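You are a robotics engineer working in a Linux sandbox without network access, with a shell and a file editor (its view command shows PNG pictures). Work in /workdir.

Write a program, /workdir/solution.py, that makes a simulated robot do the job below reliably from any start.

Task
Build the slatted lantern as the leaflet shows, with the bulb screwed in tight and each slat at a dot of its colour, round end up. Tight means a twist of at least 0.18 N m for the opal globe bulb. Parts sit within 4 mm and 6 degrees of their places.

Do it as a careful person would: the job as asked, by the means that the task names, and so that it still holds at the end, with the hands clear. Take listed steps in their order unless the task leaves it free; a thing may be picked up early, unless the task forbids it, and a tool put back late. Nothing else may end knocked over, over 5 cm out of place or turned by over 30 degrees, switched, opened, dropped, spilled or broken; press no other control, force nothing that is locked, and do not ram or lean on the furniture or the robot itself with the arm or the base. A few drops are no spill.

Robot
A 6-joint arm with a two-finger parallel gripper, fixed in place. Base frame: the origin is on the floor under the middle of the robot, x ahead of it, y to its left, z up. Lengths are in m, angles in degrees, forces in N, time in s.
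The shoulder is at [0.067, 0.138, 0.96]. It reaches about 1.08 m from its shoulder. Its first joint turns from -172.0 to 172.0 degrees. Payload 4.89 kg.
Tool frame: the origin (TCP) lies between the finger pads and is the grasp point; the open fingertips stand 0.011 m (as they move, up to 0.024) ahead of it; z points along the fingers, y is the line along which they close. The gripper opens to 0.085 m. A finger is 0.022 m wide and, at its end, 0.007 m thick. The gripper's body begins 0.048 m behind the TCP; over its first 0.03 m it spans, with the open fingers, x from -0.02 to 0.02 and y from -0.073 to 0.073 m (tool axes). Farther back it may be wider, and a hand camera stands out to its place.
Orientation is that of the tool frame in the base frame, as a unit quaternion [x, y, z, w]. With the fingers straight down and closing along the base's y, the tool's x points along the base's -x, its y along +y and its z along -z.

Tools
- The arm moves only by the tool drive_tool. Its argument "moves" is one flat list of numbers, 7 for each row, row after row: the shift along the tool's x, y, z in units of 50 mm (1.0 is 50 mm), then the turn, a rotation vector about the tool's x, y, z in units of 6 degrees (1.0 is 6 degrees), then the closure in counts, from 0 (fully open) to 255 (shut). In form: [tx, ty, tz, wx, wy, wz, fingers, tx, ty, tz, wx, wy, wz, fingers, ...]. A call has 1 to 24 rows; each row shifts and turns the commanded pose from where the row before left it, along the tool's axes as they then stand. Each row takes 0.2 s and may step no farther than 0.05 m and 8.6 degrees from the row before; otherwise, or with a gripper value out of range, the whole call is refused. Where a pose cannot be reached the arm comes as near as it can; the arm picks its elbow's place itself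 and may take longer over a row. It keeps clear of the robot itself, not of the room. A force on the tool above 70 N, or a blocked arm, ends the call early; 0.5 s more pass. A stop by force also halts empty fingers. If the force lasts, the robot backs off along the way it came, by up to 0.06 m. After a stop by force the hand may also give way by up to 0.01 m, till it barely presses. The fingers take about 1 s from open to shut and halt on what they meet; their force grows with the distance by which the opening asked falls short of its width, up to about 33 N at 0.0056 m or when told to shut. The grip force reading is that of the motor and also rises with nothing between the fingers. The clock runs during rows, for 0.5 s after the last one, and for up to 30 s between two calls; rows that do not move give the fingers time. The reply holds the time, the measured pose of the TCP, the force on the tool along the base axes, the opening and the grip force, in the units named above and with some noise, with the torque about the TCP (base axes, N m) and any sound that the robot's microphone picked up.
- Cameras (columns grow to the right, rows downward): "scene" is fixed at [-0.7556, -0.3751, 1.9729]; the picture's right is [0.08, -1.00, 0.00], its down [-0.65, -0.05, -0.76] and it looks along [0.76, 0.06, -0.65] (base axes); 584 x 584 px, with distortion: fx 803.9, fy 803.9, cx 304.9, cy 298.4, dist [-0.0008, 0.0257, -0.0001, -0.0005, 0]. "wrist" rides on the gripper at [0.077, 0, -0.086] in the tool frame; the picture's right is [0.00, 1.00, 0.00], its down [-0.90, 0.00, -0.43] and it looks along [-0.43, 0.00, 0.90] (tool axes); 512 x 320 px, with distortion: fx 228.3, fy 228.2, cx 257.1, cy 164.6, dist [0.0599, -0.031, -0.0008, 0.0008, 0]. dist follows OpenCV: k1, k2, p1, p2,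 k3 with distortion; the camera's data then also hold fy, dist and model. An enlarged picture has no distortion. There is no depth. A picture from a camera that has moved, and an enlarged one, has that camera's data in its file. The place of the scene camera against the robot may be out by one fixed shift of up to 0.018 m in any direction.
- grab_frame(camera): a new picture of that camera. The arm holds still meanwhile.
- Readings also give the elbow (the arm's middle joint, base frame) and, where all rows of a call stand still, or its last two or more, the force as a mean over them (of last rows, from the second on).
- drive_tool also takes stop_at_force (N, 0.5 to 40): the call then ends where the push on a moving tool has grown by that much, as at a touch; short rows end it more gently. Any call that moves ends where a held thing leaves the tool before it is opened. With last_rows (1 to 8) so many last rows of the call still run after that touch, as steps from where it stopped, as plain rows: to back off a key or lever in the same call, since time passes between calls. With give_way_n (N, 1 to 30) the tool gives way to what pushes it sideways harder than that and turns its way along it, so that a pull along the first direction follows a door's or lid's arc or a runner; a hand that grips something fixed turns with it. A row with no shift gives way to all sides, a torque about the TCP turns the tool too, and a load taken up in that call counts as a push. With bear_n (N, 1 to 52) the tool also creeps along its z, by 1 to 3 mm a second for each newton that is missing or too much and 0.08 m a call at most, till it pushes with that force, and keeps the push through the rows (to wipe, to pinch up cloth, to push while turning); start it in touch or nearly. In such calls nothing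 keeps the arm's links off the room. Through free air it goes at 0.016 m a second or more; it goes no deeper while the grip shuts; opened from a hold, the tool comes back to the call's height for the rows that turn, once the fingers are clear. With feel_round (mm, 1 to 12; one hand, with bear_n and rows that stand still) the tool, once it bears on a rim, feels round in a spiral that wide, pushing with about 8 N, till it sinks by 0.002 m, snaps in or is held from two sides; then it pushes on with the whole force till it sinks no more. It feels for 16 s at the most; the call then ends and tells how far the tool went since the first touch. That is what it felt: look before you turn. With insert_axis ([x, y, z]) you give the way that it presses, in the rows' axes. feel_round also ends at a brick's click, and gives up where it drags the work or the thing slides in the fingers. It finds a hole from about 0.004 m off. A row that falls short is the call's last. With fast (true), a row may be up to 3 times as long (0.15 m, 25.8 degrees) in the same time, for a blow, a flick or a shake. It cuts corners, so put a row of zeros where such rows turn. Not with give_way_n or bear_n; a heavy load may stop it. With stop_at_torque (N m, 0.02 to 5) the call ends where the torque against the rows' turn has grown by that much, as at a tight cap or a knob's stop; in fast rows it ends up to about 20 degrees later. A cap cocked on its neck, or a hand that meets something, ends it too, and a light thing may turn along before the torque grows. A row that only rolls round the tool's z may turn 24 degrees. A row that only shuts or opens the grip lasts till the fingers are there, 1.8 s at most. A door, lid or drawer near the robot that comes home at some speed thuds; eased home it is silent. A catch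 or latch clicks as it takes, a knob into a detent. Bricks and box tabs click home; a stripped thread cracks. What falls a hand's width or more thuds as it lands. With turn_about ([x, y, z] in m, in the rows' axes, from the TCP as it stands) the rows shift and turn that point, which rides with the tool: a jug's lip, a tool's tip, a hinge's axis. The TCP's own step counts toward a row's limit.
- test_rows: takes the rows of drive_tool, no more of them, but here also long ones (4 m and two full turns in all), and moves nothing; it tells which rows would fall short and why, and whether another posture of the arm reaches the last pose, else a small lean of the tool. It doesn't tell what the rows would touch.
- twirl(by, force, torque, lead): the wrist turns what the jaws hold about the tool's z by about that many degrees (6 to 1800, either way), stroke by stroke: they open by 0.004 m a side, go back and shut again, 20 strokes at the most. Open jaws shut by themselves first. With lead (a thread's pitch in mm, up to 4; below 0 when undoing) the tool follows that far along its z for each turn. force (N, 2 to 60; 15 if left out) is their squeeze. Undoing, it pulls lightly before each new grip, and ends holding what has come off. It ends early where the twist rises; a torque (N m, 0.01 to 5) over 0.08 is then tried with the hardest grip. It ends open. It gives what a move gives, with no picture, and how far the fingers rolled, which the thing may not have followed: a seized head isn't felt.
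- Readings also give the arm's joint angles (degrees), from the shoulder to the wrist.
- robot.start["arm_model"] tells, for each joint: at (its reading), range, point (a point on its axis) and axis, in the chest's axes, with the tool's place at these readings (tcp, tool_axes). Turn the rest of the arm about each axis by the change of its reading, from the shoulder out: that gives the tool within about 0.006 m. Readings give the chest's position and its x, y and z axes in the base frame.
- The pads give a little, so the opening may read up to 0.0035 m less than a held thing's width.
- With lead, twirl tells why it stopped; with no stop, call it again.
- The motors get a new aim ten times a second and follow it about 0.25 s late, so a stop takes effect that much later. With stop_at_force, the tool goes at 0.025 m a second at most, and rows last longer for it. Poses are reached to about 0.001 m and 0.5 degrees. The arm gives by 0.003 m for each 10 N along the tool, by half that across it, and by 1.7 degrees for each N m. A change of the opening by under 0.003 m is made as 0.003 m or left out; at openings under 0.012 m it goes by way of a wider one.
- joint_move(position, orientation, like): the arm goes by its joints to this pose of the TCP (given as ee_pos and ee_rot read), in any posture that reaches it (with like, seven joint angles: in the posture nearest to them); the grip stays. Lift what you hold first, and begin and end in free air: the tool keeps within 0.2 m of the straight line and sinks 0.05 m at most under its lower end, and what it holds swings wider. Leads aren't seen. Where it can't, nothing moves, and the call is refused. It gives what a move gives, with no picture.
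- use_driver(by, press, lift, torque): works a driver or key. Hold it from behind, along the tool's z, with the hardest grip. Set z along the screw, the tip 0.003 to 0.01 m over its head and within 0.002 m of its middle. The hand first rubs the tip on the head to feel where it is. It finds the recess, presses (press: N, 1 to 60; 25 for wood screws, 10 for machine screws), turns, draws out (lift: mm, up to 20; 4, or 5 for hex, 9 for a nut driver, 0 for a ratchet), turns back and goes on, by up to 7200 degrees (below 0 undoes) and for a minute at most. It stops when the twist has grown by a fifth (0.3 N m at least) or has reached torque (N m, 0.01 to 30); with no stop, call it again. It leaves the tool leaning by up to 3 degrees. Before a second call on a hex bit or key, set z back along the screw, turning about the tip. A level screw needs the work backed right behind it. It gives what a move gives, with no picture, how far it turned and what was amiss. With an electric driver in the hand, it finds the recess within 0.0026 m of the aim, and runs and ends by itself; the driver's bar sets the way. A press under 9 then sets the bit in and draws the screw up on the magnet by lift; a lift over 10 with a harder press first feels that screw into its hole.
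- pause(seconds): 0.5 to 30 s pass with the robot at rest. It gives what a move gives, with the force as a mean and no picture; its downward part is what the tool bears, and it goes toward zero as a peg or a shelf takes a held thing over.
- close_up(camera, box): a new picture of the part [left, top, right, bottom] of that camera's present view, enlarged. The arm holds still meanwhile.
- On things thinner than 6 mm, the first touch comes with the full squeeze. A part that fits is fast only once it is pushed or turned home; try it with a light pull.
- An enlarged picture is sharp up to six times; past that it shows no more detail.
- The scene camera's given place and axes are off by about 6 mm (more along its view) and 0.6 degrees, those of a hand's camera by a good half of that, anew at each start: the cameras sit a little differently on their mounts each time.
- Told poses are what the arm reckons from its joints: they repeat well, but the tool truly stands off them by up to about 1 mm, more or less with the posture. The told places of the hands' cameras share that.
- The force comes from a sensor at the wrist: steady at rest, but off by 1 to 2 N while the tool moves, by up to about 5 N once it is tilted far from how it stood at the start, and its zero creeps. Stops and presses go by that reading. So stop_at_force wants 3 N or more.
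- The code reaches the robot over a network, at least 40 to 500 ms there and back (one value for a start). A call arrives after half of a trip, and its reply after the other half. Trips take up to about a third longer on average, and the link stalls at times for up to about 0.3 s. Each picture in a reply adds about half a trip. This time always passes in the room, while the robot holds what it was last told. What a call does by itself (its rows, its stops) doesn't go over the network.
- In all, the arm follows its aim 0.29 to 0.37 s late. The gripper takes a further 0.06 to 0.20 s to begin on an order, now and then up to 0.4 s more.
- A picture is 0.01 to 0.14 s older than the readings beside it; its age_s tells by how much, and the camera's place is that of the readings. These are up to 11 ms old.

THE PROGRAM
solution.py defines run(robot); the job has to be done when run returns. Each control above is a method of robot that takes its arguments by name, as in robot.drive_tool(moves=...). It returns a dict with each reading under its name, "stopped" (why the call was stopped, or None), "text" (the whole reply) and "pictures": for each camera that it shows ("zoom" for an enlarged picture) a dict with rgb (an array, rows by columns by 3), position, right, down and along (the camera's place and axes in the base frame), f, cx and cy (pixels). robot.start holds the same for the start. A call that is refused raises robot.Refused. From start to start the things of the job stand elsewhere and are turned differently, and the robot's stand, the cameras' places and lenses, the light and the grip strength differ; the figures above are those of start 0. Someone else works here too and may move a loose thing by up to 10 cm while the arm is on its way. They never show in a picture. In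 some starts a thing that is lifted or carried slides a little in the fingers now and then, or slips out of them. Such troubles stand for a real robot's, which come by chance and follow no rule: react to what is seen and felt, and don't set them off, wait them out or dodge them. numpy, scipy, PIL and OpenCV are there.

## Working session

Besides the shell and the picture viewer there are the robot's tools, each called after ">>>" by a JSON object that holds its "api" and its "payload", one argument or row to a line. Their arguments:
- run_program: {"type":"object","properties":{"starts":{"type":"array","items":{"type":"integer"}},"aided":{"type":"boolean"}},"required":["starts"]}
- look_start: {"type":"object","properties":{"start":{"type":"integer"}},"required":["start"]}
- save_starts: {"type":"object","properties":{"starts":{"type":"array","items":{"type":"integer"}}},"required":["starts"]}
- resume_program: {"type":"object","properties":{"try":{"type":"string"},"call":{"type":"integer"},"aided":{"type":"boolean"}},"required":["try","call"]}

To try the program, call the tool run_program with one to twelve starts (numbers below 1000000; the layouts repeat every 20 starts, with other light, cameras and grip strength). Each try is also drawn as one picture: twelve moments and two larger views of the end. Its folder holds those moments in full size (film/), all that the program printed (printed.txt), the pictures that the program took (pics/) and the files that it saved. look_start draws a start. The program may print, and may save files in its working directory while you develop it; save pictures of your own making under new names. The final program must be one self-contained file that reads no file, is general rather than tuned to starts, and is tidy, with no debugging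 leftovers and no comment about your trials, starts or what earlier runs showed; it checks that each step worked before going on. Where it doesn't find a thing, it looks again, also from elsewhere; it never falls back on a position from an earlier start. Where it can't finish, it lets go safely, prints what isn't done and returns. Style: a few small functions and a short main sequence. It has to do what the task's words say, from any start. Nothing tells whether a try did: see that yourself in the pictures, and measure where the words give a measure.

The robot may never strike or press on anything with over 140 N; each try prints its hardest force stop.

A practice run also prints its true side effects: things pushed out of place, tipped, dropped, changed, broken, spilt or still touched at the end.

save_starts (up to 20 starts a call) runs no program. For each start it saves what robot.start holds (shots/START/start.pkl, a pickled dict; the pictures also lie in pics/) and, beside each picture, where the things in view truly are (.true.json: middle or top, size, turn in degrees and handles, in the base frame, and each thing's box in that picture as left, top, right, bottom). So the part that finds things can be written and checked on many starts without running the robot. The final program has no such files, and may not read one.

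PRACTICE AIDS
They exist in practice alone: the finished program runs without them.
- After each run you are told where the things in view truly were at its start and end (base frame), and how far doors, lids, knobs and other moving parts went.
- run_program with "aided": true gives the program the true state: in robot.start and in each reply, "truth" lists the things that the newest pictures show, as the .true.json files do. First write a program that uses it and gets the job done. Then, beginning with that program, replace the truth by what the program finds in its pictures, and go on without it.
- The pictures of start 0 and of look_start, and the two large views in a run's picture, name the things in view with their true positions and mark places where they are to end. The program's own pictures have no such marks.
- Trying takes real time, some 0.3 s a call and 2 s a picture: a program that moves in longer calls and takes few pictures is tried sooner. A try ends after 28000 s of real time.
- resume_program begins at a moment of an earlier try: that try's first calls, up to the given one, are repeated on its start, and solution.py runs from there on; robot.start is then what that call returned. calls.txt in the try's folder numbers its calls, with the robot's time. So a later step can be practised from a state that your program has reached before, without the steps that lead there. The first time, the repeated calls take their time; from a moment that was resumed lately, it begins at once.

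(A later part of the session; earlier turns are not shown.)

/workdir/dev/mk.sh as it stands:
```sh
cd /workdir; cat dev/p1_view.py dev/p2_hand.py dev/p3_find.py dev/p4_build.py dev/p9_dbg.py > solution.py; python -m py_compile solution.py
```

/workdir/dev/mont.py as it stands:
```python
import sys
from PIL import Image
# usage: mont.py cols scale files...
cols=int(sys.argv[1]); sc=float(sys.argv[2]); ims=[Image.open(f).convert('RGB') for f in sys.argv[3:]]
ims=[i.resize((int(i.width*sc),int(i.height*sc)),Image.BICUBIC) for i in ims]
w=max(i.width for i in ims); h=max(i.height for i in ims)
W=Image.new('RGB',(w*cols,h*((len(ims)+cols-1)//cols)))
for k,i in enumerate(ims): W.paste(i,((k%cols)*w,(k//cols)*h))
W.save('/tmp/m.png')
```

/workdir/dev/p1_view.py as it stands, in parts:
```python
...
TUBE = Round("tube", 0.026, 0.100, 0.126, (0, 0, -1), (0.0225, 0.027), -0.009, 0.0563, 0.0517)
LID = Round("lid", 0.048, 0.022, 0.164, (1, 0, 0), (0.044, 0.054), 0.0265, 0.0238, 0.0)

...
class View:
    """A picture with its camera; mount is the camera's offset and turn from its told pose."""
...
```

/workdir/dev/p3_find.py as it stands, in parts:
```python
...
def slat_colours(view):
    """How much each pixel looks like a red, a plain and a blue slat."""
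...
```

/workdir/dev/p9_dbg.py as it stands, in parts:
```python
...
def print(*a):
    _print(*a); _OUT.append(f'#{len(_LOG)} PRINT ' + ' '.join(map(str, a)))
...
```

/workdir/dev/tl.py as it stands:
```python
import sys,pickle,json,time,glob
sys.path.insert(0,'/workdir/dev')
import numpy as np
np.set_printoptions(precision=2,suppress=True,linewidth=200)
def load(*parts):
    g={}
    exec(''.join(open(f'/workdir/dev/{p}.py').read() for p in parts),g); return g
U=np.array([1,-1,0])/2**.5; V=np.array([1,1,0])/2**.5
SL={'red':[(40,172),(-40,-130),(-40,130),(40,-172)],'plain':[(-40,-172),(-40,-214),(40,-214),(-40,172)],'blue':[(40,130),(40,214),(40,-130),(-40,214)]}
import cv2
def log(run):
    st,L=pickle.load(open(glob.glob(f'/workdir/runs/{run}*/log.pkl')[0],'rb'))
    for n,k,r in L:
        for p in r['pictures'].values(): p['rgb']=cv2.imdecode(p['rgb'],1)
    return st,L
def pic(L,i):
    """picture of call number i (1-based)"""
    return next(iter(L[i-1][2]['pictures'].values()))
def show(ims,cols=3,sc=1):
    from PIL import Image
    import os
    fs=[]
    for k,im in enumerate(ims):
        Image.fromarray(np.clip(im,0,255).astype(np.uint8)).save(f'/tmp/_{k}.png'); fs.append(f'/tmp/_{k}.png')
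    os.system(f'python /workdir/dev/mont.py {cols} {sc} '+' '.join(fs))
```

```bash
cd /workdir; cat runs/015_start3/dbg.txt | cut -c1-170 | sed -n '8,200p' | grep -v gripped | grep -v held
```

```text
#44 twirl 524.00 [660.60 -264.40 855.80]
#48 round bulb 1.00 [660.49 -266.03 849.22] 18.05 0.14
#50 foot [659.63 -265.34 786.55] 16.46
#65 round tube 0.82 [377.34 -421.50 858.55] 26.15 0.09
#72 hover | w 56.5 p [659.40 -265.10 915.90] TRUE diffuser tube inhand [1.71 -0.35 40.90] tilt 0 yaw -135.0
#75 STOP stopped in row 23: the force on the tool changed b
#75 set True [0.27 0.44 0.45] | w 56.5 p [659.90 -264.90 876.00] TRUE diffuser tube inhand [1.44 -0.24 40.99] tilt 1 yaw -135.0
#79 round tube 0.74 [660.57 -265.74 884.55] 26.38 0.04
#91 SLOT 1 red
#95 slat red [705.97 -127.77 907.45] -45.38 0.84 0.81
#103 tip -0.80 -2.07 0.91
#106 aim [0.21 0.22] 3.61 0.01 2.71 -0.19
#108 aim [0.12 0.10] 3.55 0.01 0.47 -0.06
#109 inserted False 19.55 [-0.30 0.20 0.30] | w 2.1 p [690.10 -234.10 926.00] TRUE red slat inhand [0.43 -0.87 84.00] tilt 0 yaw -43.0
#114 standing [0.00 1.00 0.00 0.00 0.09 0.00 0.00 0.20 0.00 0.00 0.03 0.00]
#114 SLOT 4 red
#118 slat red [521.74 -311.38 909.61] -44.17 0.80 0.75
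#126 tip -1.60 -1.15 1.13
#129 aim [0.35 0.14] 3.54 0.01 -2.10 -2.30
#131 aim [0.35 -0.03] 3.64 0.01 0.27 -0.24
#132 inserted False 20.55 [-0.60 0.40 0.10] | w 2.1 p [631.60 -237.20 925.00] TRUE red slat inhand [0.17 -1.02 84.00] tilt 1 yaw -133.0
#137 standing [0.00 1.00 0.00 0.00 1.00 0.00 0.00 0.21 0.00 0.00 0.05 0.00]
#137 SLOT 7 red
#141 slat red [792.11 -154.12 910.32] -44.94 0.91 0.89
#149 tip -1.40 -1.76 0.97
#152 aim [0.26 -0.06] 3.57 0.02 -2.25 -1.17
#154 aim [0.17 0.11] 3.54 0.01 -0.44 -0.47
#155 inserted False 20.35 [0.00 0.20 0.10] | w 2.1 p [631.60 -294.10 925.20] TRUE red slat inhand [-1.13 -0.47 83.20] tilt 0 yaw -43.0
#160 standing [0.00 1.00 0.00 0.00 1.00 0.00 0.00 1.00 0.00 0.00 0.05 0.00]
#160 SLOT 10 red
#164 slat red [548.73 -397.74 909.55] -44.53 0.95 0.87
#172 tip -2.00 -1.23 1.00
#175 aim [0.35 0.27] 3.53 0.01 1.33 2.65
#177 aim [0.25 0.01] 3.53 0.02 0.06 -0.25
#178 inserted False 19.85 [-0.60 -0.50 0.20] | w 2.1 p [692.50 -293.30 925.70] TRUE red slat inhand [0.25 -0.59 83.70] tilt 1 yaw -133.0
#183 standing [0.00 1.00 0.00 0.00 1.00 0.00 0.00 1.00 0.00 0.00 1.00 0.00]
#183 SLOT 2 plain
#187 slat plain [462.42 -370.99 908.00] -43.25 0.76 0.77
#195 tip -0.40 -1.79 0.24
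#198 aim [0.25 0.19] 3.57 0.01 2.21 -0.51
#200 aim [0.17 0.26] 3.55 0.01 0.29 0.72
#201 inserted False 19.75 [-0.10 0.40 -0.30] | w 2.1 p [670.20 -222.80 925.80] TRUE plain slat inhand [0.31 -0.26 83.80] tilt 0 yaw -13.0
#206 standing [0.00 1.00 1.00 0.00 1.00 0.00 0.00 1.00 0.00 0.00 1.00 0.00]
#206 SLOT 5 plain
#210 slat plain [519.29 -427.41 907.66] -47.73 0.45 0.77
#218 tip -1.40 -1.62 0.29
#221 aim [0.45 -0.02] 3.57 0.01 -2.26 -1.30
#223 aim [0.27 0.24] 3.57 0.01 -0.06 0.45
#224 inserted False 19.55 [-0.30 -0.10 -0.10] | w 2.1 p [621.40 -254.80 926.00] TRUE plain slat inhand [-0.49 -1.08 84.00] tilt 1 yaw -103.0
#229 standing [0.00 1.00 1.00 0.00 1.00 1.00 0.00 1.00 0.00 0.00 1.00 0.00]
#229 SLOT 8 plain
#233 slat plain [492.15 -341.17 907.28] -44.12 1.06 0.81
#241 tip -0.00 -0.87 0.41
#244 aim [0.25 0.21] 3.55 0.01 -0.46 0.50
#245 inserted False 19.55 [0.20 0.20 -0.10] | w 2.1 p [650.00 -306.00 926.00] TRUE plain slat inhand [0.15 -0.19 84.00] tilt 0 yaw -14.0
#250 standing [0.00 1.00 1.00 0.00 1.00 1.00 0.00 1.00 1.00 0.00 1.00 0.00]
#250 SLOT 11 plain
#254 slat plain [735.54 -98.33 907.28] -43.75 0.55 0.82
#262 tip -0.20 -0.52 0.26
#265 aim [0.15 0.26] 3.57 0.01 1.41 -0.28
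#267 aim [0.16 0.05] 3.55 0.01 0.59 0.79
#269 aim [0.25 0.15] 3.54 0.02 -0.51 -0.08
#270 inserted False 19.75 [-0.20 -0.40 -0.30] | w 2.1 p [702.20 -275.50 925.80] TRUE plain slat inhand [1.20 -0.28 83.80] tilt 0 yaw -103.0
#275 standing [0.00 1.00 1.00 0.00 1.00 1.00 0.00 1.00 1.00 0.00 1.00 1.00]
#275 SLOT 0 blue
#279 slat blue [762.04 -183.85 911.63] -44.85 0.83 0.90
#287 tip -1.40 -1.79 0.66
#290 aim [0.30 0.29] 3.54 0.01 2.53 1.61
#292 aim [0.21 0.19] 3.54 0.01 -0.32 -0.05
#293 inserted False 19.75 [-0.30 -0.40 0.10] | w 2.1 p [701.60 -251.30 925.80] TRUE blue slat inhand [-0.37 -0.87 84.80] tilt 0 yaw -73.0
#298 standing [1.00 1.00 1.00 0.00 1.00 1.00 0.00 1.00 1.00 0.00 1.00 1.00]
#298 SLOT 3 blue
#302 slat blue [821.62 -124.68 911.36] -45.02 0.87 0.89
#310 tip -0.40 -0.28 0.54
#313 aim [0.16 0.03] 3.53 0.01 0.23 0.16
#314 inserted False 19.85 [0.00 0.10 -0.10] | w 2.1 p [648.00 -225.00 925.70] TRUE blue slat inhand [0.17 0.02 83.70] tilt 0 yaw 17.0
#319 standing [1.00 1.00 1.00 0.98 1.00 1.00 0.00 1.00 1.00 0.00 1.00 1.00]
#319 SLOT 6 blue
#323 slat blue [578.37 -367.80 912.06] -44.66 0.94 0.87
#331 tip -1.60 -1.89 0.59
#334 aim [0.25 0.32] 3.53 0.01 -2.75 -1.77
#336 aim [0.25 0.26] 3.53 0.01 0.73 0.76
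#338 aim [0.15 0.11] 3.53 0.01 0.10 -0.02
#339 inserted False 19.25 [-0.20 -0.10 0.00] | w 2.1 p [621.20 -275.60 926.30] TRUE blue slat inhand [-0.33 -0.31 83.30] tilt 0 yaw -73.0
#344 standing [1.00 1.00 1.00 0.99 1.00 1.00 1.00 1.00 1.00 0.00 1.00 1.00]
#344 SLOT 9 blue
#348 slat blue [765.27 -68.22 911.35] -44.99 0.86 0.89
#356 tip -0.20 -2.04 0.63
#359 aim [0.42 0.10] 3.52 0.01 -0.71 -0.26
#361 aim [0.33 0.26] 3.53 0.01 0.73 -0.02
#363 aim [0.03 0.08] 3.52 0.02 -0.67 -0.30
#365 aim [0.40 0.13] 3.52 0.01 0.79 -0.04
#367 inserted False 19.55 [0.00 0.20 0.30] | w 2.1 p [672.00 -305.10 926.00] TRUE blue slat inhand [-0.15 -0.26 84.00] tilt 0 yaw 17.0
#372 standing [1.00 1.00 1.00 0.98 1.00 1.00 1.00 1.00 1.00 1.00 1.00 1.00]
#387 round lid 1.00 [482.94 -517.03 780.55] 48.05 0.16
#394 hover | w 23.5 p [660.20 -265.50 989.80] TRUE lantern lid inhand [-2.35 0.17 25.80] tilt 0 yaw -135.0
#397 STOP stopped in row 23: the force on the tool changed b
#397 set True [0.57 0.04 -0.05] | w 23.5 p [660.20 -265.30 949.00] TRUE lantern lid inhand [-2.49 0.03 25.00] tilt 0 yaw -135.0
#401 round lid 0.77 [659.46 -266.21 922.55] 47.91 0.10
```

View /workdir/runs/015_start3/film.png

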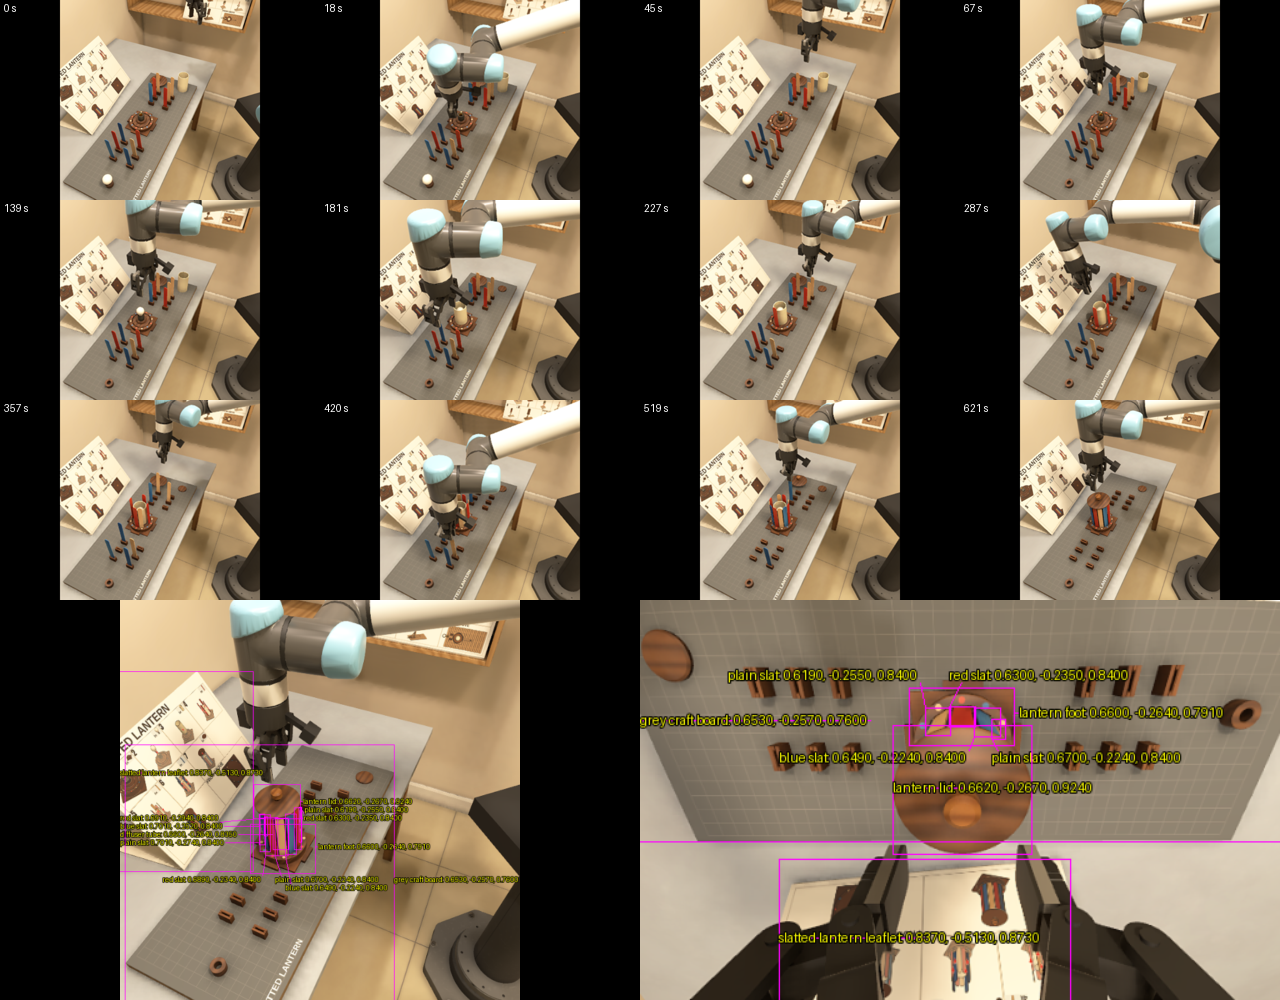

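```bash
cd /workdir; sed -i 's/LID = Round("lid", 0.048, 0.022, 0.164, (1, 0, 0), (0.044, 0.054), 0.0265,/LID = Round("lid", 0.0495, 0.017, 0.159, (1, 0, 0), (0.045, 0.055), 0.0315,/' dev/p1_view.py; sh dev/mk.sh
```

```text
(no output)
```

>>> {"api": "run_program", "payload": {
  "starts": [0,1,2,4,5,6],
  "aided": true
}}

```text
start 0: the program ran to its end; ended at 808 s after 397 calls; force stops 0; side effects: none; picture: runs/016_start0/film.png
truly, at the start (base frame, m): diffuser tube middle [0.236, -0.491, 0.809], turned -135.0 degrees; red slat middle [0.651, -0.224, 0.834], turned -45.0 degrees; plain slat middle [0.352, -0.411, 0.834], turned -45.0 degrees; blue slat middle [0.622, -0.254, 0.834], turned -45.0 degrees; red slat middle [0.381, -0.381, 0.834], turned -45.0 degrees; plain slat middle [0.322, -0.44, 0.834], turned -45.0 degrees; blue slat middle [0.681, -0.194, 0.834], turned -45.0 degrees; red slat middle [0.565, -0.197, 0.834], turned -45.0 degrees; plain slat middle [0.378, -0.497, 0.834], turned -45.0 degrees; blue slat middle [0.438, -0.437, 0.834], turned -45.0 degrees; red slat middle [0.408, -0.467, 0.834], turned -45.0 degrees; plain slat middle [0.595, -0.167, 0.834], turned -45.0 degrees; blue slat middle [0.625, -0.138, 0.834], turned -45.0 degrees; lantern lid middle [0.344, -0.588, 0.782], turned -135.0 degrees; opal globe bulb middle [0.713, -0.099, 0.791], turned -135.0 degrees
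truly, at the end (base frame, m): diffuser tube middle [0.518, -0.335, 0.835], turned -135.0 degrees; plain slat middle [0.509, -0.376, 0.84], turned -14.0 degrees; blue slat middle [0.507, -0.295, 0.84], turned 16.0 degrees; red slat middle [0.488, -0.306, 0.84], turned -133.0 degrees; blue slat middle [0.479, -0.347, 0.84], turned -73.0 degrees; plain slat middle [0.478, -0.325, 0.84], turned -103.0 degrees; red slat middle [0.49, -0.366, 0.84], turned -44.0 degrees; lantern lid middle [0.519, -0.334, 0.924], turned -135.0 degrees; lantern foot middle [0.519, -0.335, 0.791], turned -134.0 degrees; grey craft board middle [0.512, -0.328, 0.76], turned -135.0 degrees; slatted lantern leaflet middle [0.776, -0.52, 0.873], turned -142.0 degrees

start 1: the program ran to its end; ended at 67 s after 45 calls; force stops 0; side effects: sl bulb is still touched; picture: runs/016_start1/film.png
truly, at the start (base frame, m): diffuser tube middle [0.307, -0.562, 0.809], turned -135.0 degrees; red slat middle [0.722, -0.295, 0.834], turned -45.0 degrees; plain slat middle [0.422, -0.481, 0.834], turned -45.0 degrees; blue slat middle [0.692, -0.324, 0.834], turned -45.0 degrees; red slat middle [0.452, -0.452, 0.834], turned -45.0 degrees; plain slat middle [0.393, -0.511, 0.834], turned -45.0 degrees; blue slat middle [0.752, -0.265, 0.834], turned -45.0 degrees; red slat middle [0.636, -0.268, 0.834], turned -45.0 degrees; plain slat middle [0.449, -0.568, 0.834], turned -45.0 degrees; blue slat middle [0.509, -0.508, 0.834], turned -45.0 degrees; red slat middle [0.479, -0.538, 0.834], turned -45.0 degrees; plain slat middle [0.666, -0.238, 0.834], turned -45.0 degrees; blue slat middle [0.695, -0.208, 0.834], turned -45.0 degrees; lantern lid middle [0.414, -0.659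, 0.782], turned -135.0 degrees; opal globe bulb middle [0.784, -0.17, 0.791], turned -135.0 degrees; lantern foot middle [0.59, -0.406, 0.791], turned -135.0 degrees
truly, at the end (base frame, m): diffuser tube middle [0.307, -0.562, 0.809], turned -135.0 degrees; red slat middle [0.722, -0.295, 0.834], turned -45.0 degrees; plain slat middle [0.422, -0.482, 0.834], turned -45.0 degrees; blue slat middle [0.692, -0.325, 0.834], turned -45.0 degrees; red slat middle [0.452, -0.452, 0.834], turned -45.0 degrees; plain slat middle [0.392, -0.511, 0.834], turned -45.0 degrees; blue slat middle [0.752, -0.265, 0.834], turned -45.0 degrees; red slat middle [0.636, -0.268, 0.834], turned -45.0 degrees; plain slat middle [0.449, -0.568, 0.834], turned -45.0 degrees; blue slat middle [0.508, -0.509, 0.834], turned -45.0 degrees; red slat middle [0.479, -0.538, 0.834], turned -45.0 degrees; plain slat middle [0.665, -0.238, 0.834], turned -45.0 degrees; blue slat middle [0.695, -0.209, 0.834], turned -45.0 degrees; lantern lid middle [0.414, -0.659, 0.782], turned -135.0 degrees; opal globe bulb middle [0.589, -0.405, 0.851], turned -135.0 degrees; lantern foot middle [0.589, -0.406, 0.792], turned -135.0 degrees
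not done: the bulb did not go into its seat

start 2: the program ran to its end; ended at 576 s after 402 calls; force stops 0; side effects: none; picture: runs/016_start2/film.png
truly, at the start (base frame, m): diffuser tube middle [0.272, -0.455, 0.809], turned -135.0 degrees; red slat middle [0.687, -0.188, 0.834], turned -45.0 degrees; plain slat middle [0.387, -0.375, 0.834], turned -45.0 degrees; blue slat middle [0.657, -0.218, 0.834], turned -45.0 degrees; red slat middle [0.417, -0.345, 0.834], turned -45.0 degrees; plain slat middle [0.357, -0.405, 0.834], turned -45.0 degrees; blue slat middle [0.717, -0.159, 0.834], turned -45.0 degrees; red slat middle [0.601, -0.162, 0.834], turned -45.0 degrees; plain slat middle [0.414, -0.461, 0.834], turned -45.0 degrees; blue slat middle [0.473, -0.402, 0.834], turned -45.0 degrees; red slat middle [0.444, -0.432, 0.834], turned -45.0 degrees; plain slat middle [0.63, -0.132, 0.834], turned -45.0 degrees; blue slat middle [0.66, -0.102, 0.834], turned -45.0 degrees; lantern lid middle [0.379, -0.553, 0.782], turned -135.0 degrees; opal globe bulb middle [0.748, -0.063, 0.791], turned -135.0 degrees; lantern foot middle [0.554, -0.3, 0.791], turned -135.0 degrees
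truly, at the end (base frame, m): diffuser tube middle [0.554, -0.299, 0.835], turned -135.0 degrees; blue slat middle [0.542, -0.26, 0.84], turned 16.0 degrees; red slat middle [0.524, -0.271, 0.84], turned -133.0 degrees; plain slat middle [0.513, -0.29, 0.84], turned -104.0 degrees; red slat middle [0.583, -0.269, 0.84], turned -43.0 degrees; plain slat middle [0.564, -0.259, 0.84], turned -14.0 degrees; blue slat middle [0.595, -0.288, 0.84], turned -73.0 degrees; lantern lid middle [0.554, -0.299, 0.924], turned -135.0 degrees; lantern foot middle [0.554, -0.3, 0.791], turned -134.0 degrees; grey craft board middle [0.547, -0.293, 0.76], turned -135.0 degrees; slatted lantern leaflet middle [0.82, -0.513, 0.873], turned -129.0 degrees

start 4: the program ran to its end; ended at 74 s after 45 calls; force stops 0; side effects: sl bulb is still touched; picture: runs/016_start4/film.png
truly, at the start (base frame, m): diffuser tube middle [0.201, -0.526, 0.809], turned -135.0 degrees; red slat middle [0.616, -0.259, 0.834], turned -45.0 degrees; plain slat middle [0.316, -0.446, 0.834], turned -45.0 degrees; blue slat middle [0.586, -0.289, 0.834], turned -45.0 degrees; red slat middle [0.346, -0.416, 0.834], turned -45.0 degrees; plain slat middle [0.287, -0.476, 0.834], turned -45.0 degrees; blue slat middle [0.646, -0.23, 0.834], turned -45.0 degrees; red slat middle [0.53, -0.232, 0.834], turned -45.0 degrees; plain slat middle [0.343, -0.532, 0.834], turned -45.0 degrees; blue slat middle [0.403, -0.473, 0.834], turned -45.0 degrees; red slat middle [0.373, -0.502, 0.834], turned -45.0 degrees; plain slat middle [0.56, -0.203, 0.834], turned -45.0 degrees; blue slat middle [0.589, -0.173, 0.834], turned -45.0 degrees; lantern lid middle [0.308, -0.624,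 0.782], turned -135.0 degrees; opal globe bulb middle [0.678, -0.134, 0.791], turned -135.0 degrees; lantern foot middle [0.484, -0.371, 0.791], turned -135.0 degrees
truly, at the end (base frame, m): diffuser tube middle [0.201, -0.526, 0.809], turned -135.0 degrees; red slat middle [0.616, -0.26, 0.834], turned -45.0 degrees; plain slat middle [0.316, -0.446, 0.834], turned -45.0 degrees; blue slat middle [0.586, -0.289, 0.834], turned -45.0 degrees; red slat middle [0.346, -0.417, 0.834], turned -45.0 degrees; plain slat middle [0.286, -0.476, 0.834], turned -45.0 degrees; blue slat middle [0.646, -0.23, 0.834], turned -45.0 degrees; red slat middle [0.53, -0.233, 0.834], turned -45.0 degrees; plain slat middle [0.343, -0.532, 0.834], turned -45.0 degrees; blue slat middle [0.402, -0.473, 0.834], turned -45.0 degrees; red slat middle [0.373, -0.503, 0.834], turned -45.0 degrees; plain slat middle [0.559, -0.203, 0.834], turned -45.0 degrees; blue slat middle [0.589, -0.173, 0.834], turned -45.0 degrees; lantern lid middle [0.308, -0.624, 0.782], turned -135.0 degrees; opal globe bulb middle [0.483, -0.37, 0.853], turned -135.0 degrees; lantern foot middle [0.483, -0.371, 0.791], turned -135.0 degrees
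not done: the bulb did not go into its seat

start 5: the program ran to its end; ended at 681 s after 406 calls; force stops 0; side effects: none; picture: runs/016_start5/film.png
truly, at the start (base frame, m): diffuser tube middle [0.342, -0.597, 0.809], turned -135.0 degrees; red slat middle [0.758, -0.33, 0.834], turned -45.0 degrees; plain slat middle [0.458, -0.517, 0.834], turned -45.0 degrees; blue slat middle [0.728, -0.36, 0.834], turned -45.0 degrees; red slat middle [0.487, -0.487, 0.834], turned -45.0 degrees; plain slat middle [0.428, -0.546, 0.834], turned -45.0 degrees; blue slat middle [0.787, -0.3, 0.834], turned -45.0 degrees; red slat middle [0.671, -0.303, 0.834], turned -45.0 degrees; plain slat middle [0.485, -0.603, 0.834], turned -45.0 degrees; blue slat middle [0.544, -0.544, 0.834], turned -45.0 degrees; red slat middle [0.514, -0.573, 0.834], turned -45.0 degrees; plain slat middle [0.701, -0.273, 0.834], turned -45.0 degrees; blue slat middle [0.731, -0.244, 0.834], turned -45.0 degrees; lantern lid middle [0.45, -0.694, 0.782], turned -135.0 degrees; opal globe bulb middle [0.819, -0.205, 0.791], turned -135.0 degrees; lantern foot middle [0.625, -0.441, 0.791], turned -135.0 degrees
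truly, at the end (base frame, m): diffuser tube middle [0.624, -0.442, 0.835], turned -135.0 degrees; blue slat middle [0.613, -0.401, 0.84], turned 16.0 degrees; red slat middle [0.654, -0.411, 0.84], turned -44.0 degrees; plain slat middle [0.584, -0.431, 0.84], turned -103.0 degrees; red slat middle [0.594, -0.413, 0.84], turned -133.0 degrees; plain slat middle [0.635, -0.401, 0.84], turned -14.0 degrees; blue slat middle [0.665, -0.429, 0.84], turned -73.0 degrees; lantern lid middle [0.625, -0.442, 0.924], turned -135.0 degrees; lantern foot middle [0.625, -0.441, 0.791], turned -134.0 degrees; grey craft board middle [0.618, -0.434, 0.76], turned -135.0 degrees; slatted lantern leaflet middle [0.833, -0.672, 0.873], turned -122.0 degrees

start 6: the program ran to its end; ended at 597 s after 397 calls; force stops 0; side effects: sl lid is still touched; picture: runs/016_start6/film.png
truly, at the start (base frame, m): diffuser tube middle [0.342, -0.455, 0.809], turned -135.0 degrees; red slat middle [0.758, -0.189, 0.834], turned -45.0 degrees; plain slat middle [0.458, -0.375, 0.834], turned -45.0 degrees; blue slat middle [0.728, -0.218, 0.834], turned -45.0 degrees; red slat middle [0.487, -0.346, 0.834], turned -45.0 degrees; plain slat middle [0.428, -0.405, 0.834], turned -45.0 degrees; blue slat middle [0.787, -0.159, 0.834], turned -45.0 degrees; red slat middle [0.671, -0.162, 0.834], turned -45.0 degrees; plain slat middle [0.485, -0.462, 0.834], turned -45.0 degrees; blue slat middle [0.544, -0.402, 0.834], turned -45.0 degrees; red slat middle [0.514, -0.432, 0.834], turned -45.0 degrees; plain slat middle [0.701, -0.132, 0.834], turned -45.0 degrees; blue slat middle [0.731, -0.102, 0.834], turned -45.0 degrees; lantern lid middle [0.45,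 -0.553, 0.782], turned -135.0 degrees; opal globe bulb middle [0.819, -0.063, 0.791], turned -135.0 degrees
truly, at the end (base frame, m): diffuser tube middle [0.625, -0.3, 0.835], turned -135.0 degrees; blue slat middle [0.665, -0.288, 0.84], turned -73.0 degrees; red slat middle [0.595, -0.271, 0.84], turned -134.0 degrees; plain slat middle [0.584, -0.29, 0.84], turned -104.0 degrees; blue slat middle [0.585, -0.312, 0.84], turned -73.0 degrees; red slat middle [0.654, -0.27, 0.84], turned -44.0 degrees; plain slat middle [0.635, -0.259, 0.84], turned -13.0 degrees; blue slat middle [0.613, -0.26, 0.84], turned 16.0 degrees; plain slat middle [0.666, -0.31, 0.84], turned -103.0 degrees; lantern lid middle [0.625, -0.3, 0.924], turned -135.0 degrees; lantern foot middle [0.625, -0.3, 0.791], turned -134.0 degrees; grey craft board middle [0.618, -0.293, 0.76], turned -135.0 degrees; slatted lantern leaflet middle [0.869, -0.539, 0.873], turned -151.0 degrees
not done: the lid did not go into its seat
```

```bash
cd /workdir; for s in 1 4; do echo == $s; cut -c1-170 runs/016_start$s/dbg.txt; done; for s in 0 2 5 6; do echo == $s; grep -E "bulb|tube|lid|PRINT|NOT|foot|sound|left" runs/016_start$s/dbg.txt | cut -c1-150 | sed 's/TRUE.*inhand/T/'; grep -E " tip " runs/016_start$s/dbg.txt | awk '{printf "(%s %s %s) ",$3,$4,$5}'; echo;  grep -E "inserted" runs/016_start$s/dbg.txt | awk '{printf "%s/%s ",$3,$4}'; echo; done
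```

```text
== 1
#17 foot [589.57 -405.96 787.32] 14.95 -45.05 [-0.41 -3.11 -4.47] [0.21 0.27 0.05]
#32 round bulb 0.93 [785.63 -170.17 806.32] 18.19 0.16
#35 gripped | w 33.7 p [785.30 -169.80 811.40] TRUE opal globe bulb inhand [1.56 -0.38 20.39] tilt 1 yaw -135.0
#39 hover | w 33.3 p [589.60 -406.00 899.90] TRUE opal globe bulb inhand [1.21 -1.16 19.89] tilt 5 yaw -135.0
#42 STOP stopped in row 18: the force on the tool changed b
#42 set True [0.83 1.16 11.18] | w 33.3 p [590.40 -404.80 870.50] TRUE opal globe bulb inhand [0.94 -1.21 19.49] tilt 5 yaw -135.0
#43 PRINT not done: the bulb did not go into its seat
#43 end | w 33.3 p [590.40 -404.80 870.50] TRUE lantern foot inhand [0.52 -2.16 78.49] tilt 0 yaw -135.0
== 4
#17 foot [483.70 -370.68 786.43] 14.93 -45.07 [1.10 1.10 1.97] [0.28 0.17 0.01]
#32 round bulb 0.95 [679.46 -134.46 805.43] 18.13 0.11
#35 gripped | w 33.6 p [679.20 -134.40 811.50] TRUE opal globe bulb inhand [1.10 -0.64 20.50] tilt 1 yaw -135.0
#39 hover | w 33.3 p [483.20 -370.30 899.00] TRUE opal globe bulb inhand [1.03 -0.71 20.00] tilt 5 yaw -135.0
#42 STOP stopped in row 17: the force on the tool changed b
#42 set True [0.20 0.88 13.37] | w 33.3 p [483.90 -369.80 871.80] TRUE opal globe bulb inhand [0.51 -0.95 18.79] tilt 5 yaw -135.0
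#43 PRINT not done: the bulb did not go into its seat
#43 end | w 33.3 p [483.90 -369.80 871.80] TRUE lantern foot inhand [-0.16 -2.21 80.78] tilt 0 yaw -135.0
== 0
#17 foot [519.78 -336.30 786.12] 14.92 -45.08 [-2.57 1.47 2.18] [0.58 -0.04 0.01]
#32 round bulb 0.94 [715.51 -99.77 805.12] 18.07 0.09
#35 gripped | w 33.6 p [715.80 -99.40 810.80] T [2.23 -0.27 19.80] tilt 2 yaw -135.0
#39 hover | w 33.6 p [520.20 -335.60 898.40] T [1.94 -1.12 19.40] tilt 2 yaw -135.0
#42 set True [0.42 -0.20 0.18] | w 33.6 p [520.20 -336.50 858.30] T [1.90 0.17 19.30] tilt 1 yaw -135.0
#48 round bulb 0.99 [520.96 -336.95 849.12] 17.99 0.13
#50 foot [519.63 -336.21 786.03] 16.49
#65 round tube 0.76 [237.53 -492.34 858.03] 26.44 0.05
#68 gripped | w 56.3 p [238.10 -492.40 850.10] T [3.26 0.17 41.09] tilt 0 yaw -135.0
#72 hover | w 56.3 p [519.10 -336.50 915.70] T [2.62 -0.46 40.69] tilt 0 yaw -135.0
#75 set True [0.47 -0.79 1.07] | w 56.3 p [520.10 -337.00 876.10] T [3.08 -0.07 41.09] tilt 0 yaw -135.0
#79 round tube 0.71 [520.15 -336.55 884.03] 26.54 0.04
#383 round lid 1.00 [344.69 -589.66 775.03] 49.73 0.14
#386 gripped | w 23.5 p [345.10 -589.40 806.50] T [1.75 0.16 24.50] tilt 0 yaw -135.0
#390 hover | w 23.5 p [520.40 -335.50 989.00] T [2.06 -0.04 24.00] tilt 0 yaw -135.0
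#393 set True [0.87 0.31 -0.73] | w 23.5 p [520.50 -335.90 947.80] T [1.68 -0.47 23.80] tilt 0 yaw -135.0
#397 round lid 0.76 [520.19 -335.65 917.03] 49.42 0.11
(-0.60 -0.00 0.89) (-0.40 -0.04 0.91) (-0.60 -0.69 0.89) (0.40 1.42 0.84) (-0.60 -1.28 0.26) (0.40 0.05 0.30) (-0.60 -1.07 0.38) (0.20 -0.08 0.22) (-1.60 -0.22 0.54) (-0.80 -1.30 0.57) (-1.00 -0.45 0.52) (-0.80 -1.02 0.58) 
False/20.13 False/19.83 False/19.43 False/19.43 False/19.53 False/20.83 False/20.33 False/20.33 False/19.33 False/19.03 False/19.83 False/19.83 
== 2
#17 foot [554.60 -298.65 785.82] 14.95 -45.05 [0.72 1.26 -0.25] [-0.18 -0.31 0.04]
#32 round bulb 0.95 [749.70 -62.38 804.82] 17.97 0.11
#35 gripped | w 33.6 p [749.40 -61.40 811.10] T [-0.14 -0.71 20.10] tilt 2 yaw -135.0
#39 hover | w 33.6 p [555.10 -297.90 898.50] T [-0.71 -0.85 19.50] tilt 2 yaw -135.0
#42 set True [0.60 0.45 1.48] | w 33.6 p [555.20 -298.20 859.30] T [-0.40 -0.76 19.30] tilt 1 yaw -135.0
#48 round bulb 0.99 [555.47 -299.02 848.82] 17.97 0.12
#50 foot [554.59 -298.80 785.83] 16.48
#65 round tube 0.76 [272.55 -454.77 857.83] 26.41 0.05
#68 gripped | w 56.4 p [273.30 -454.90 849.50] T [1.45 -0.32 40.50] tilt 0 yaw -135.0
#72 hover | w 56.4 p [554.40 -298.90 915.10] T [0.81 0.32 40.10] tilt 0 yaw -135.0
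#75 set True [0.01 -0.50 0.77] | w 56.4 p [554.60 -299.30 875.60] T [0.71 -0.24 40.60] tilt 0 yaw -135.0
#79 round tube 0.71 [555.18 -298.61 883.83] 26.53 0.03
#388 round lid 1.00 [379.83 -552.13 774.83] 49.65 0.12
#391 gripped | w 23.6 p [380.30 -551.50 806.60] T [-0.19 -0.55 24.60] tilt 0 yaw -135.0
#395 hover | w 23.6 p [554.00 -298.20 988.20] T [0.10 0.16 24.20] tilt 0 yaw -135.0
#398 set True [-0.19 0.40 0.07] | w 23.6 p [554.40 -298.40 948.40] T [-0.19 -0.69 24.40] tilt 0 yaw -135.0
#402 round lid 0.77 [555.12 -297.58 916.83] 49.37 0.08
(-1.40 -0.24 0.99) (4.40 -0.47 1.14) (-1.80 0.07 1.05) (-0.20 -1.77 1.00) (-1.00 0.11 0.35) (-0.20 -0.76 0.27) (0.40 1.23 0.43) (-0.00 -0.63 0.27) (0.20 -0.42 0.59) (-1.40 0.10 0.61) (-0.20 -0.36 0.57) (-2.00 -0.06 0.63) 
False/19.73 True/11.73 False/20.33 False/19.93 False/20.03 False/19.63 False/19.33 False/20.03 False/19.73 False/18.63 False/19.23 False/19.43 
== 5
#17 foot [624.98 -442.69 785.76] 14.98 -45.02 [-0.81 0.93 5.73] [0.07 0.08 0.05]
#32 round bulb 0.94 [820.48 -206.55 804.76] 18.01 0.10
#35 gripped | w 33.6 p [820.70 -205.50 810.30] T [1.54 0.53 19.30] tilt 0 yaw -135.0
#39 hover | w 33.6 p [624.60 -442.60 897.50] T [2.25 -0.03 19.50] tilt 0 yaw -135.0
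#42 set True [0.12 -0.21 0.34] | w 33.6 p [625.10 -442.90 858.10] T [1.39 -0.21 19.10] tilt 0 yaw -135.0
#48 round bulb 1.00 [625.43 -442.87 848.76] 17.96 0.11
#50 foot [624.94 -442.57 785.77] 16.53
#65 round tube 0.76 [342.60 -598.73 857.77] 26.40 0.03
#68 gripped | w 56.4 p [341.90 -598.70 849.70] T [1.16 -0.07 40.70] tilt 0 yaw -135.0
#72 hover | w 56.4 p [625.10 -442.90 915.90] T [1.45 -0.07 40.90] tilt 0 yaw -135.0
#75 set True [0.06 -0.13 0.73] | w 56.4 p [625.00 -442.70 875.50] T [1.31 -0.17 40.50] tilt 0 yaw -135.0
#79 round tube 0.69 [624.79 -443.69 883.77] 26.51 0.04
#392 round lid 1.00 [449.85 -695.99 774.77] 49.59 0.10
#395 gripped | w 23.6 p [450.00 -696.10 806.50] T [1.56 -0.01 24.50] tilt 0 yaw -135.0
#399 hover | w 23.6 p [625.20 -443.20 989.10] T [1.77 -0.08 25.09] tilt 0 yaw -135.0
#402 set True [0.76 -1.13 -0.17] | w 23.6 p [625.70 -443.70 948.10] T [1.76 0.63 24.10] tilt 0 yaw -135.0
#406 round lid 0.77 [625.13 -443.69 916.77] 49.36 0.07
(3.80 2.68 1.11) (6.80 4.56 0.92) (-1.20 0.49 1.00) (-0.20 -0.67 1.06) (0.20 0.49 1.00) (-0.00 -1.63 0.32) (-0.20 -0.55 0.24) (-0.20 -1.78 0.42) (-0.20 -0.82 0.23) (-0.80 -1.21 0.58) (-0.20 -1.67 0.59) (-0.20 -0.17 0.57) (0.60 -0.46 0.64) 
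True/-6.63 False/18.20 False/19.77 False/19.87 False/19.77 False/20.87 False/20.37 False/19.87 False/19.37 False/19.77 False/18.57 False/19.87 False/19.67 
== 6
#17 foot [625.49 -298.96 786.30] 15.00 -45.00 [1.83 0.60 3.42] [0.27 -0.02 -0.08]
#32 round bulb 0.96 [820.78 -62.77 805.30] 17.99 0.08
#35 gripped | w 33.7 p [821.00 -62.30 811.40] T [0.22 -1.29 20.39] tilt 3 yaw -135.0
#39 hover | w 33.7 p [625.80 -298.10 898.60] T [0.64 -0.58 19.60] tilt 3 yaw -135.0
#42 set True [0.91 0.16 1.00] | w 33.7 p [626.40 -298.80 859.30] T [0.15 -0.51 19.30] tilt 1 yaw -135.0
#48 round bulb 0.99 [626.24 -299.57 849.30] 17.94 0.13
#50 foot [625.58 -298.97 786.19] 16.55
#65 round tube 0.74 [343.27 -455.05 858.19] 26.49 0.04
#68 gripped | w 56.4 p [342.50 -454.60 849.90] T [-0.60 0.15 40.90] tilt 0 yaw -135.0
#72 hover | w 56.4 p [624.80 -299.90 915.10] T [-0.18 0.15 41.10] tilt 0 yaw -135.0
#75 set True [-0.28 -0.93 0.61] | w 56.4 p [625.30 -299.90 875.80] T [0.17 -0.21 40.80] tilt 0 yaw -135.0
#79 round tube 0.71 [626.52 -299.68 884.19] 26.56 0.03
#384 round lid 1.00 [450.67 -552.30 775.19] 49.73 0.12
#387 gripped | w 23.5 p [451.60 -552.90 806.70] T [1.13 0.13 24.70] tilt 0 yaw -135.0
#391 hover | w 23.5 p [625.90 -300.00 989.80] T [1.42 -0.01 24.80] tilt 0 yaw -135.0
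#394 set False [0.72 -1.63 -0.49] | w 23.5 p [626.30 -300.60 948.20] T [1.42 -0.57 24.19] tilt 0 yaw -135.0
#395 PRINT not done: the lid did not go into its seat
#395 end | w 23.5 p [626.30 -300.60 948.20] T [1.42 -0.57 24.19] tilt 0 yaw -135.0
(-0.80 0.26 0.97) (-0.20 -0.22 1.13) (-0.80 1.33 0.95) (0.20 -1.30 1.00) (-1.60 -0.32 0.32) (-1.00 -0.84 0.22) (-1.60 -0.04 0.43) (1.00 0.15 0.23) (-0.80 0.03 0.66) (-1.00 -0.23 0.57) (-0.40 -0.37 0.57) (-1.60 -0.17 0.63) 
False/19.59 False/20.59 False/19.89 False/20.29 False/20.19 False/19.79 False/20.09 False/19.59 False/19.49 False/19.69 False/19.89 False/19.39 
```

```bash
cd /workdir; grep -A9 "SLOT 4" runs/016_start2/dbg.txt | cut -c1-160; grep -A16 "SLOT 1 " runs/016_start5/dbg.txt | cut -c1-160; for s in 0 2 5 6; do grep held runs/016_start$s/dbg.txt | sed 's/.*inhand//; s/yaw.*//' | tr '\n' ' '; echo; done; cat > /tmp/a.py <<'E'
from tl import *
ims=[]
for s in (0,1,4):
    st,L=log(f'016_start{s}')
    for i in (36,40,43): ims.append(pic(L,i)['rgb'][100:300,156:356])
    for i in range(34,43):
        if s==1: print(i,L[i-1][0],{k:v for k,v in L[i-1][2].items() if k in('ee_pos','contact_force','moment','gripper_width','grip_force')})
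show(ims,6,1.3)
E
/tmp/py /tmp/a.py
```

```text
#112 SLOT 4 red
#116 slat red [418.88 -344.77 906.77] -38.95 2.58 0.54
#119 gripped | w 2.4 p [418.30 -345.30 917.30] TRUE red slat inhand [1.09 -0.38 83.30] tilt 0 yaw -41.0
#124 tip 4.40 -0.47 1.14
#124 held | w 1.9 p [488.60 -237.40 956.90] TRUE red slat inhand [1.15 -0.32 92.90] tilt 0 yaw -133.0
#127 aim [0.31 -0.22] 3.52 0.02 -1.77 3.79
#129 aim [0.17 -0.28] 3.51 0.02 0.66 0.18
#131 aim [0.25 -0.14] 3.52 0.01 0.43 -0.52
#132 STOP stopped in row 12: the force on the tool changed b
#132 inserted True 11.73 [-0.20 0.20 1.80] | w 1.9 p [522.40 -274.10 933.10] TRUE red slat inhand [3.04 -0.28 93.09] tilt 1 yaw -133.0
#91 SLOT 1 red
#95 slat red [489.09 -488.79 905.05] -38.11 2.41 0.58
#98 gripped | w 2.9 p [488.80 -488.80 916.90] TRUE red slat inhand [2.38 0.32 82.90] tilt 0 yaw -41.0
#105 tip 3.80 2.68 1.11
#105 held | w 1.9 p [686.40 -376.80 956.80] TRUE red slat inhand [2.17 2.18 91.79] tilt 1 yaw -43.0
#109 aim [0.24 0.07] 3.52 0.01 -1.58 -3.99
#111 aim [0.06 -0.19] 3.51 0.02 -0.09 0.04
#112 STOP stopped in row 4: the force on the tool changed by
#112 inserted True -6.63 [0.20 0.20 1.80] | w 1.9 p [655.20 -416.80 951.40] TRUE red slat inhand [4.81 3.82 91.39] tilt 3 yaw -43.0
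#115 tip 6.80 4.56 0.92
#115 held | w 1.9 p [686.90 -376.20 962.80] TRUE red slat inhand [4.91 2.90 91.79] tilt 3 yaw -43.0
#118 aim [0.10 -0.01] 3.51 0.02 -4.60 -7.66
#120 aim [0.16 0.06] 3.51 0.02 -0.28 0.48
#121 inserted False 18.20 [-0.60 0.80 5.80] | w 1.9 p [657.00 -419.90 933.20] TRUE red slat inhand [5.40 3.16 91.20] tilt 3 yaw -43.0
#126 standing [0.00 1.00 0.00 0.00 0.03 0.00 0.00 0.13 0.00 0.00 0.08 0.00]
#126 SLOT 4 red
#130 slat red [671.10 -304.84 907.36] -45.58 0.75 0.86
 [0.84 0.16 82.70] tilt 0   [1.17 -0.75 83.80] tilt 1   [1.20 -0.10 83.10] tilt 0   [1.11 0.37 83.00] tilt 0   [1.27 0.20 82.91] tilt 0   [1.69 -0.98 83.10] tilt 1   [1.67 0.17 82.70] tilt 0   [1.74 -0.60 82.80] tilt 1   [0.40 -0.05 82.90] tilt 0   [0.65 -0.56 83.50] tilt 0   [1.38 -0.19 83.90] tilt 0   [0.53 0.22 83.00] tilt 0  
 [-1.76 -0.63 82.50] tilt 1   [1.15 -0.32 92.90] tilt 0   [-1.54 -0.61 82.60] tilt 0   [-0.01 -0.43 82.60] tilt 0   [0.59 -0.91 82.90] tilt 1   [-0.32 -0.64 83.30] tilt 1   [1.00 -0.55 83.40] tilt 0   [-0.31 -0.48 83.50] tilt 1   [-0.20 -0.48 82.10] tilt 0   [-0.11 -0.88 82.60] tilt 0   [-0.85 -0.88 83.10] tilt 1   [-0.02 -0.69 83.10] tilt 0  
 [2.17 2.18 91.79] tilt 1   [4.91 2.90 91.79] tilt 3   [0.84 0.08 82.50] tilt 0   [1.25 0.18 82.90] tilt 0   [1.84 -0.08 83.70] tilt 0   [1.86 0.13 82.11] tilt 0   [1.88 -0.17 82.41] tilt 0   [1.25 -0.88 82.60] tilt 0   [0.96 -0.87 83.81] tilt 1   [1.35 -0.09 83.00] tilt 0   [0.48 -0.66 83.80] tilt 0   [0.95 0.18 83.80] tilt 0   [0.47 0.74 82.90] tilt 0  
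 [-0.79 -0.36 83.40] tilt 0   [-0.62 0.23 83.70] tilt 0   [-0.30 0.36 82.30] tilt 0   [-0.54 -0.38 82.80] tilt 1   [0.03 -0.44 83.50] tilt 0   [-1.09 -0.93 83.30] tilt 0   [-0.36 -0.17 83.30] tilt 0   [0.26 -0.20 83.30] tilt 0   [-0.15 -0.22 83.80] tilt 0   [0.93 -0.55 83.50] tilt 0   [-0.44 -0.51 83.80] tilt 1   [0.07 -0.80 84.20] tilt 0  
34 drive_tool {'ee_pos': [0.7854, -0.1698, 0.8114], 'contact_force': [0.0, 0.0, 0.7], 'moment': [0.0, 0.01, 0.0], 'gripper_width': 0.0591, 'grip_force': 0.1}
35 drive_tool {'ee_pos': [0.7853, -0.1698, 0.8114], 'contact_force': [0.1, -0.2, 0.8], 'moment': [0.02, 0.02, 0.0], 'gripper_width': 0.0337, 'grip_force': 18.0}
36 grab_frame {}
37 drive_tool {'ee_pos': [0.7853, -0.1696, 0.8516], 'contact_force': [0.4, -0.4, -0.4], 'moment': [0.06, 0.07, -0.02], 'gripper_width': 0.0337, 'grip_force': 18.9}
38 drive_tool {'ee_pos': [0.5891, -0.4055, 0.9997], 'contact_force': [0.3, -0.5, -0.1], 'moment': [0.07, 0.07, -0.02], 'gripper_width': 0.0333, 'grip_force': 18.4}
39 drive_tool {'ee_pos': [0.5896, -0.406, 0.8999], 'contact_force': [0.3, -0.4, 0.3], 'moment': [0.05, 0.05, 0.01], 'gripper_width': 0.0333, 'grip_force': 18.3}
40 grab_frame {}
41 grab_frame {}
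42 drive_tool {'ee_pos': [0.5904, -0.4048, 0.8705], 'contact_force': [3.5, 0.0, -1.5], 'moment': [0.01, -0.11, 0.0], 'gripper_width': 0.0333, 'grip_force': 18.2}
```

View /tmp/m.png

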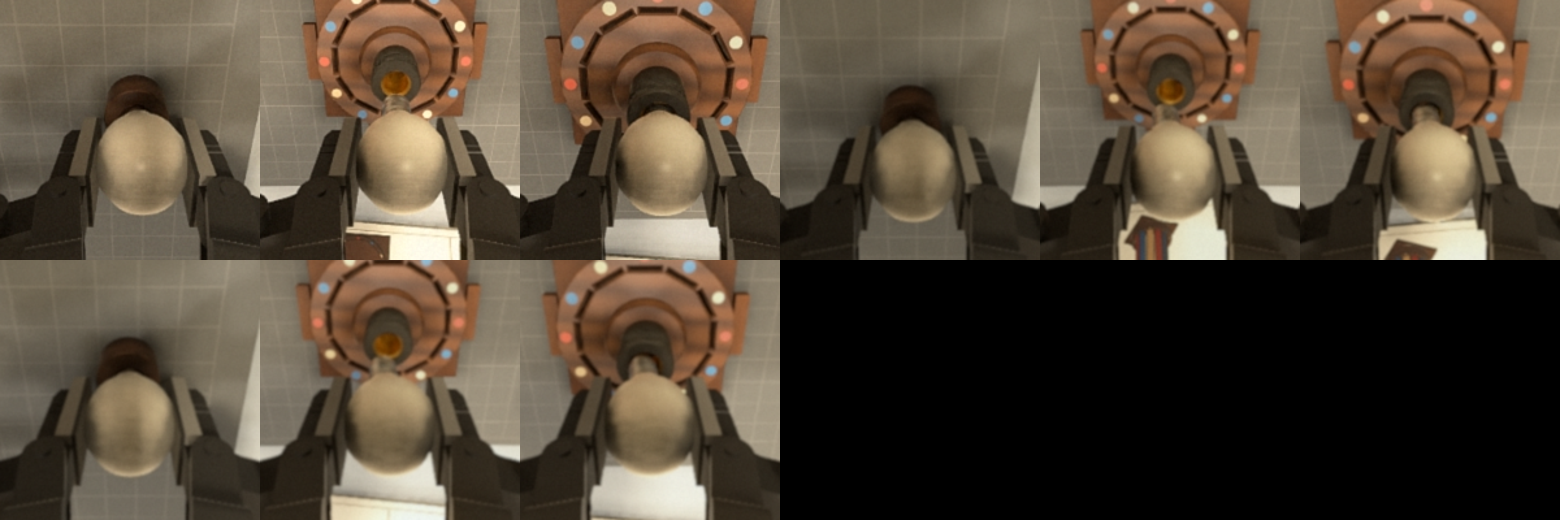

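```bash
cd /workdir; cat > /tmp/a.py <<'E'
from tl import *
g=load('p1_view','p2_hand','p3_find'); globals().update(g)
ims=[]
for s,i in ((2,116),(5,95),(3,210)):
    st,L=log(f'016_start{s}' if s!=3 else '015')
    for j in (i-2,i):
        v=View(pic(L,j)); ims+= [v.rgb, slat_colours(v)*255]
show(ims,4,.8)
E
/tmp/py /tmp/a.py; grep -h " slat [rpb]" runs/016_*/dbg.txt | awk '{printf "%s %s %s %s | ",$3,$7,$8,$9}'
```

```text
red -45.32 0.82 0.83 | red -44.32 0.80 0.77 | red -44.64 0.92 0.89 | red -44.72 0.89 0.90 | plain -43.90 0.88 0.83 | plain -48.66 0.32 0.82 | plain -44.19 1.05 0.82 | plain -44.25 0.87 0.79 | blue -44.52 0.92 0.88 | blue -44.64 0.87 0.90 | blue -44.94 0.92 0.90 | blue -44.76 0.89 0.89 | red -45.58 0.88 0.81 | red -38.95 2.58 0.54 | red -45.05 0.95 0.89 | red -44.93 0.92 0.88 | plain -48.69 0.32 0.84 | plain -44.88 0.91 0.85 | plain -43.96 0.88 0.82 | plain -44.61 0.78 0.80 | blue -45.06 0.94 0.88 | blue -45.03 0.94 0.89 | blue -45.09 0.92 0.88 | blue -45.19 0.90 0.89 | red -38.11 2.41 0.58 | red -45.58 0.75 0.86 | red -45.06 0.86 0.90 | red -44.79 0.93 0.87 | plain -48.51 0.27 0.77 | plain -43.23 0.65 0.84 | plain -44.22 1.01 0.82 | plain -44.06 0.83 0.82 | blue -44.70 0.87 0.89 | blue -44.71 0.85 0.90 | blue -45.06 0.87 0.89 | blue -44.85 0.84 0.90 | red -45.74 0.81 0.83 | red -44.64 0.80 0.82 | red -45.18 0.87 0.89 | red -45.15 1.00 0.87 | plain -48.79 0.25 0.81 | plain -44.78 0.90 0.75 | plain -44.36 1.05 0.80 | plain -44.82 0.28 0.84 | blue -45.21 0.88 0.89 | blue -45.04 0.96 0.89 | blue -45.13 0.85 0.89 | blue -45.23 0.87 0.90 | 
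```

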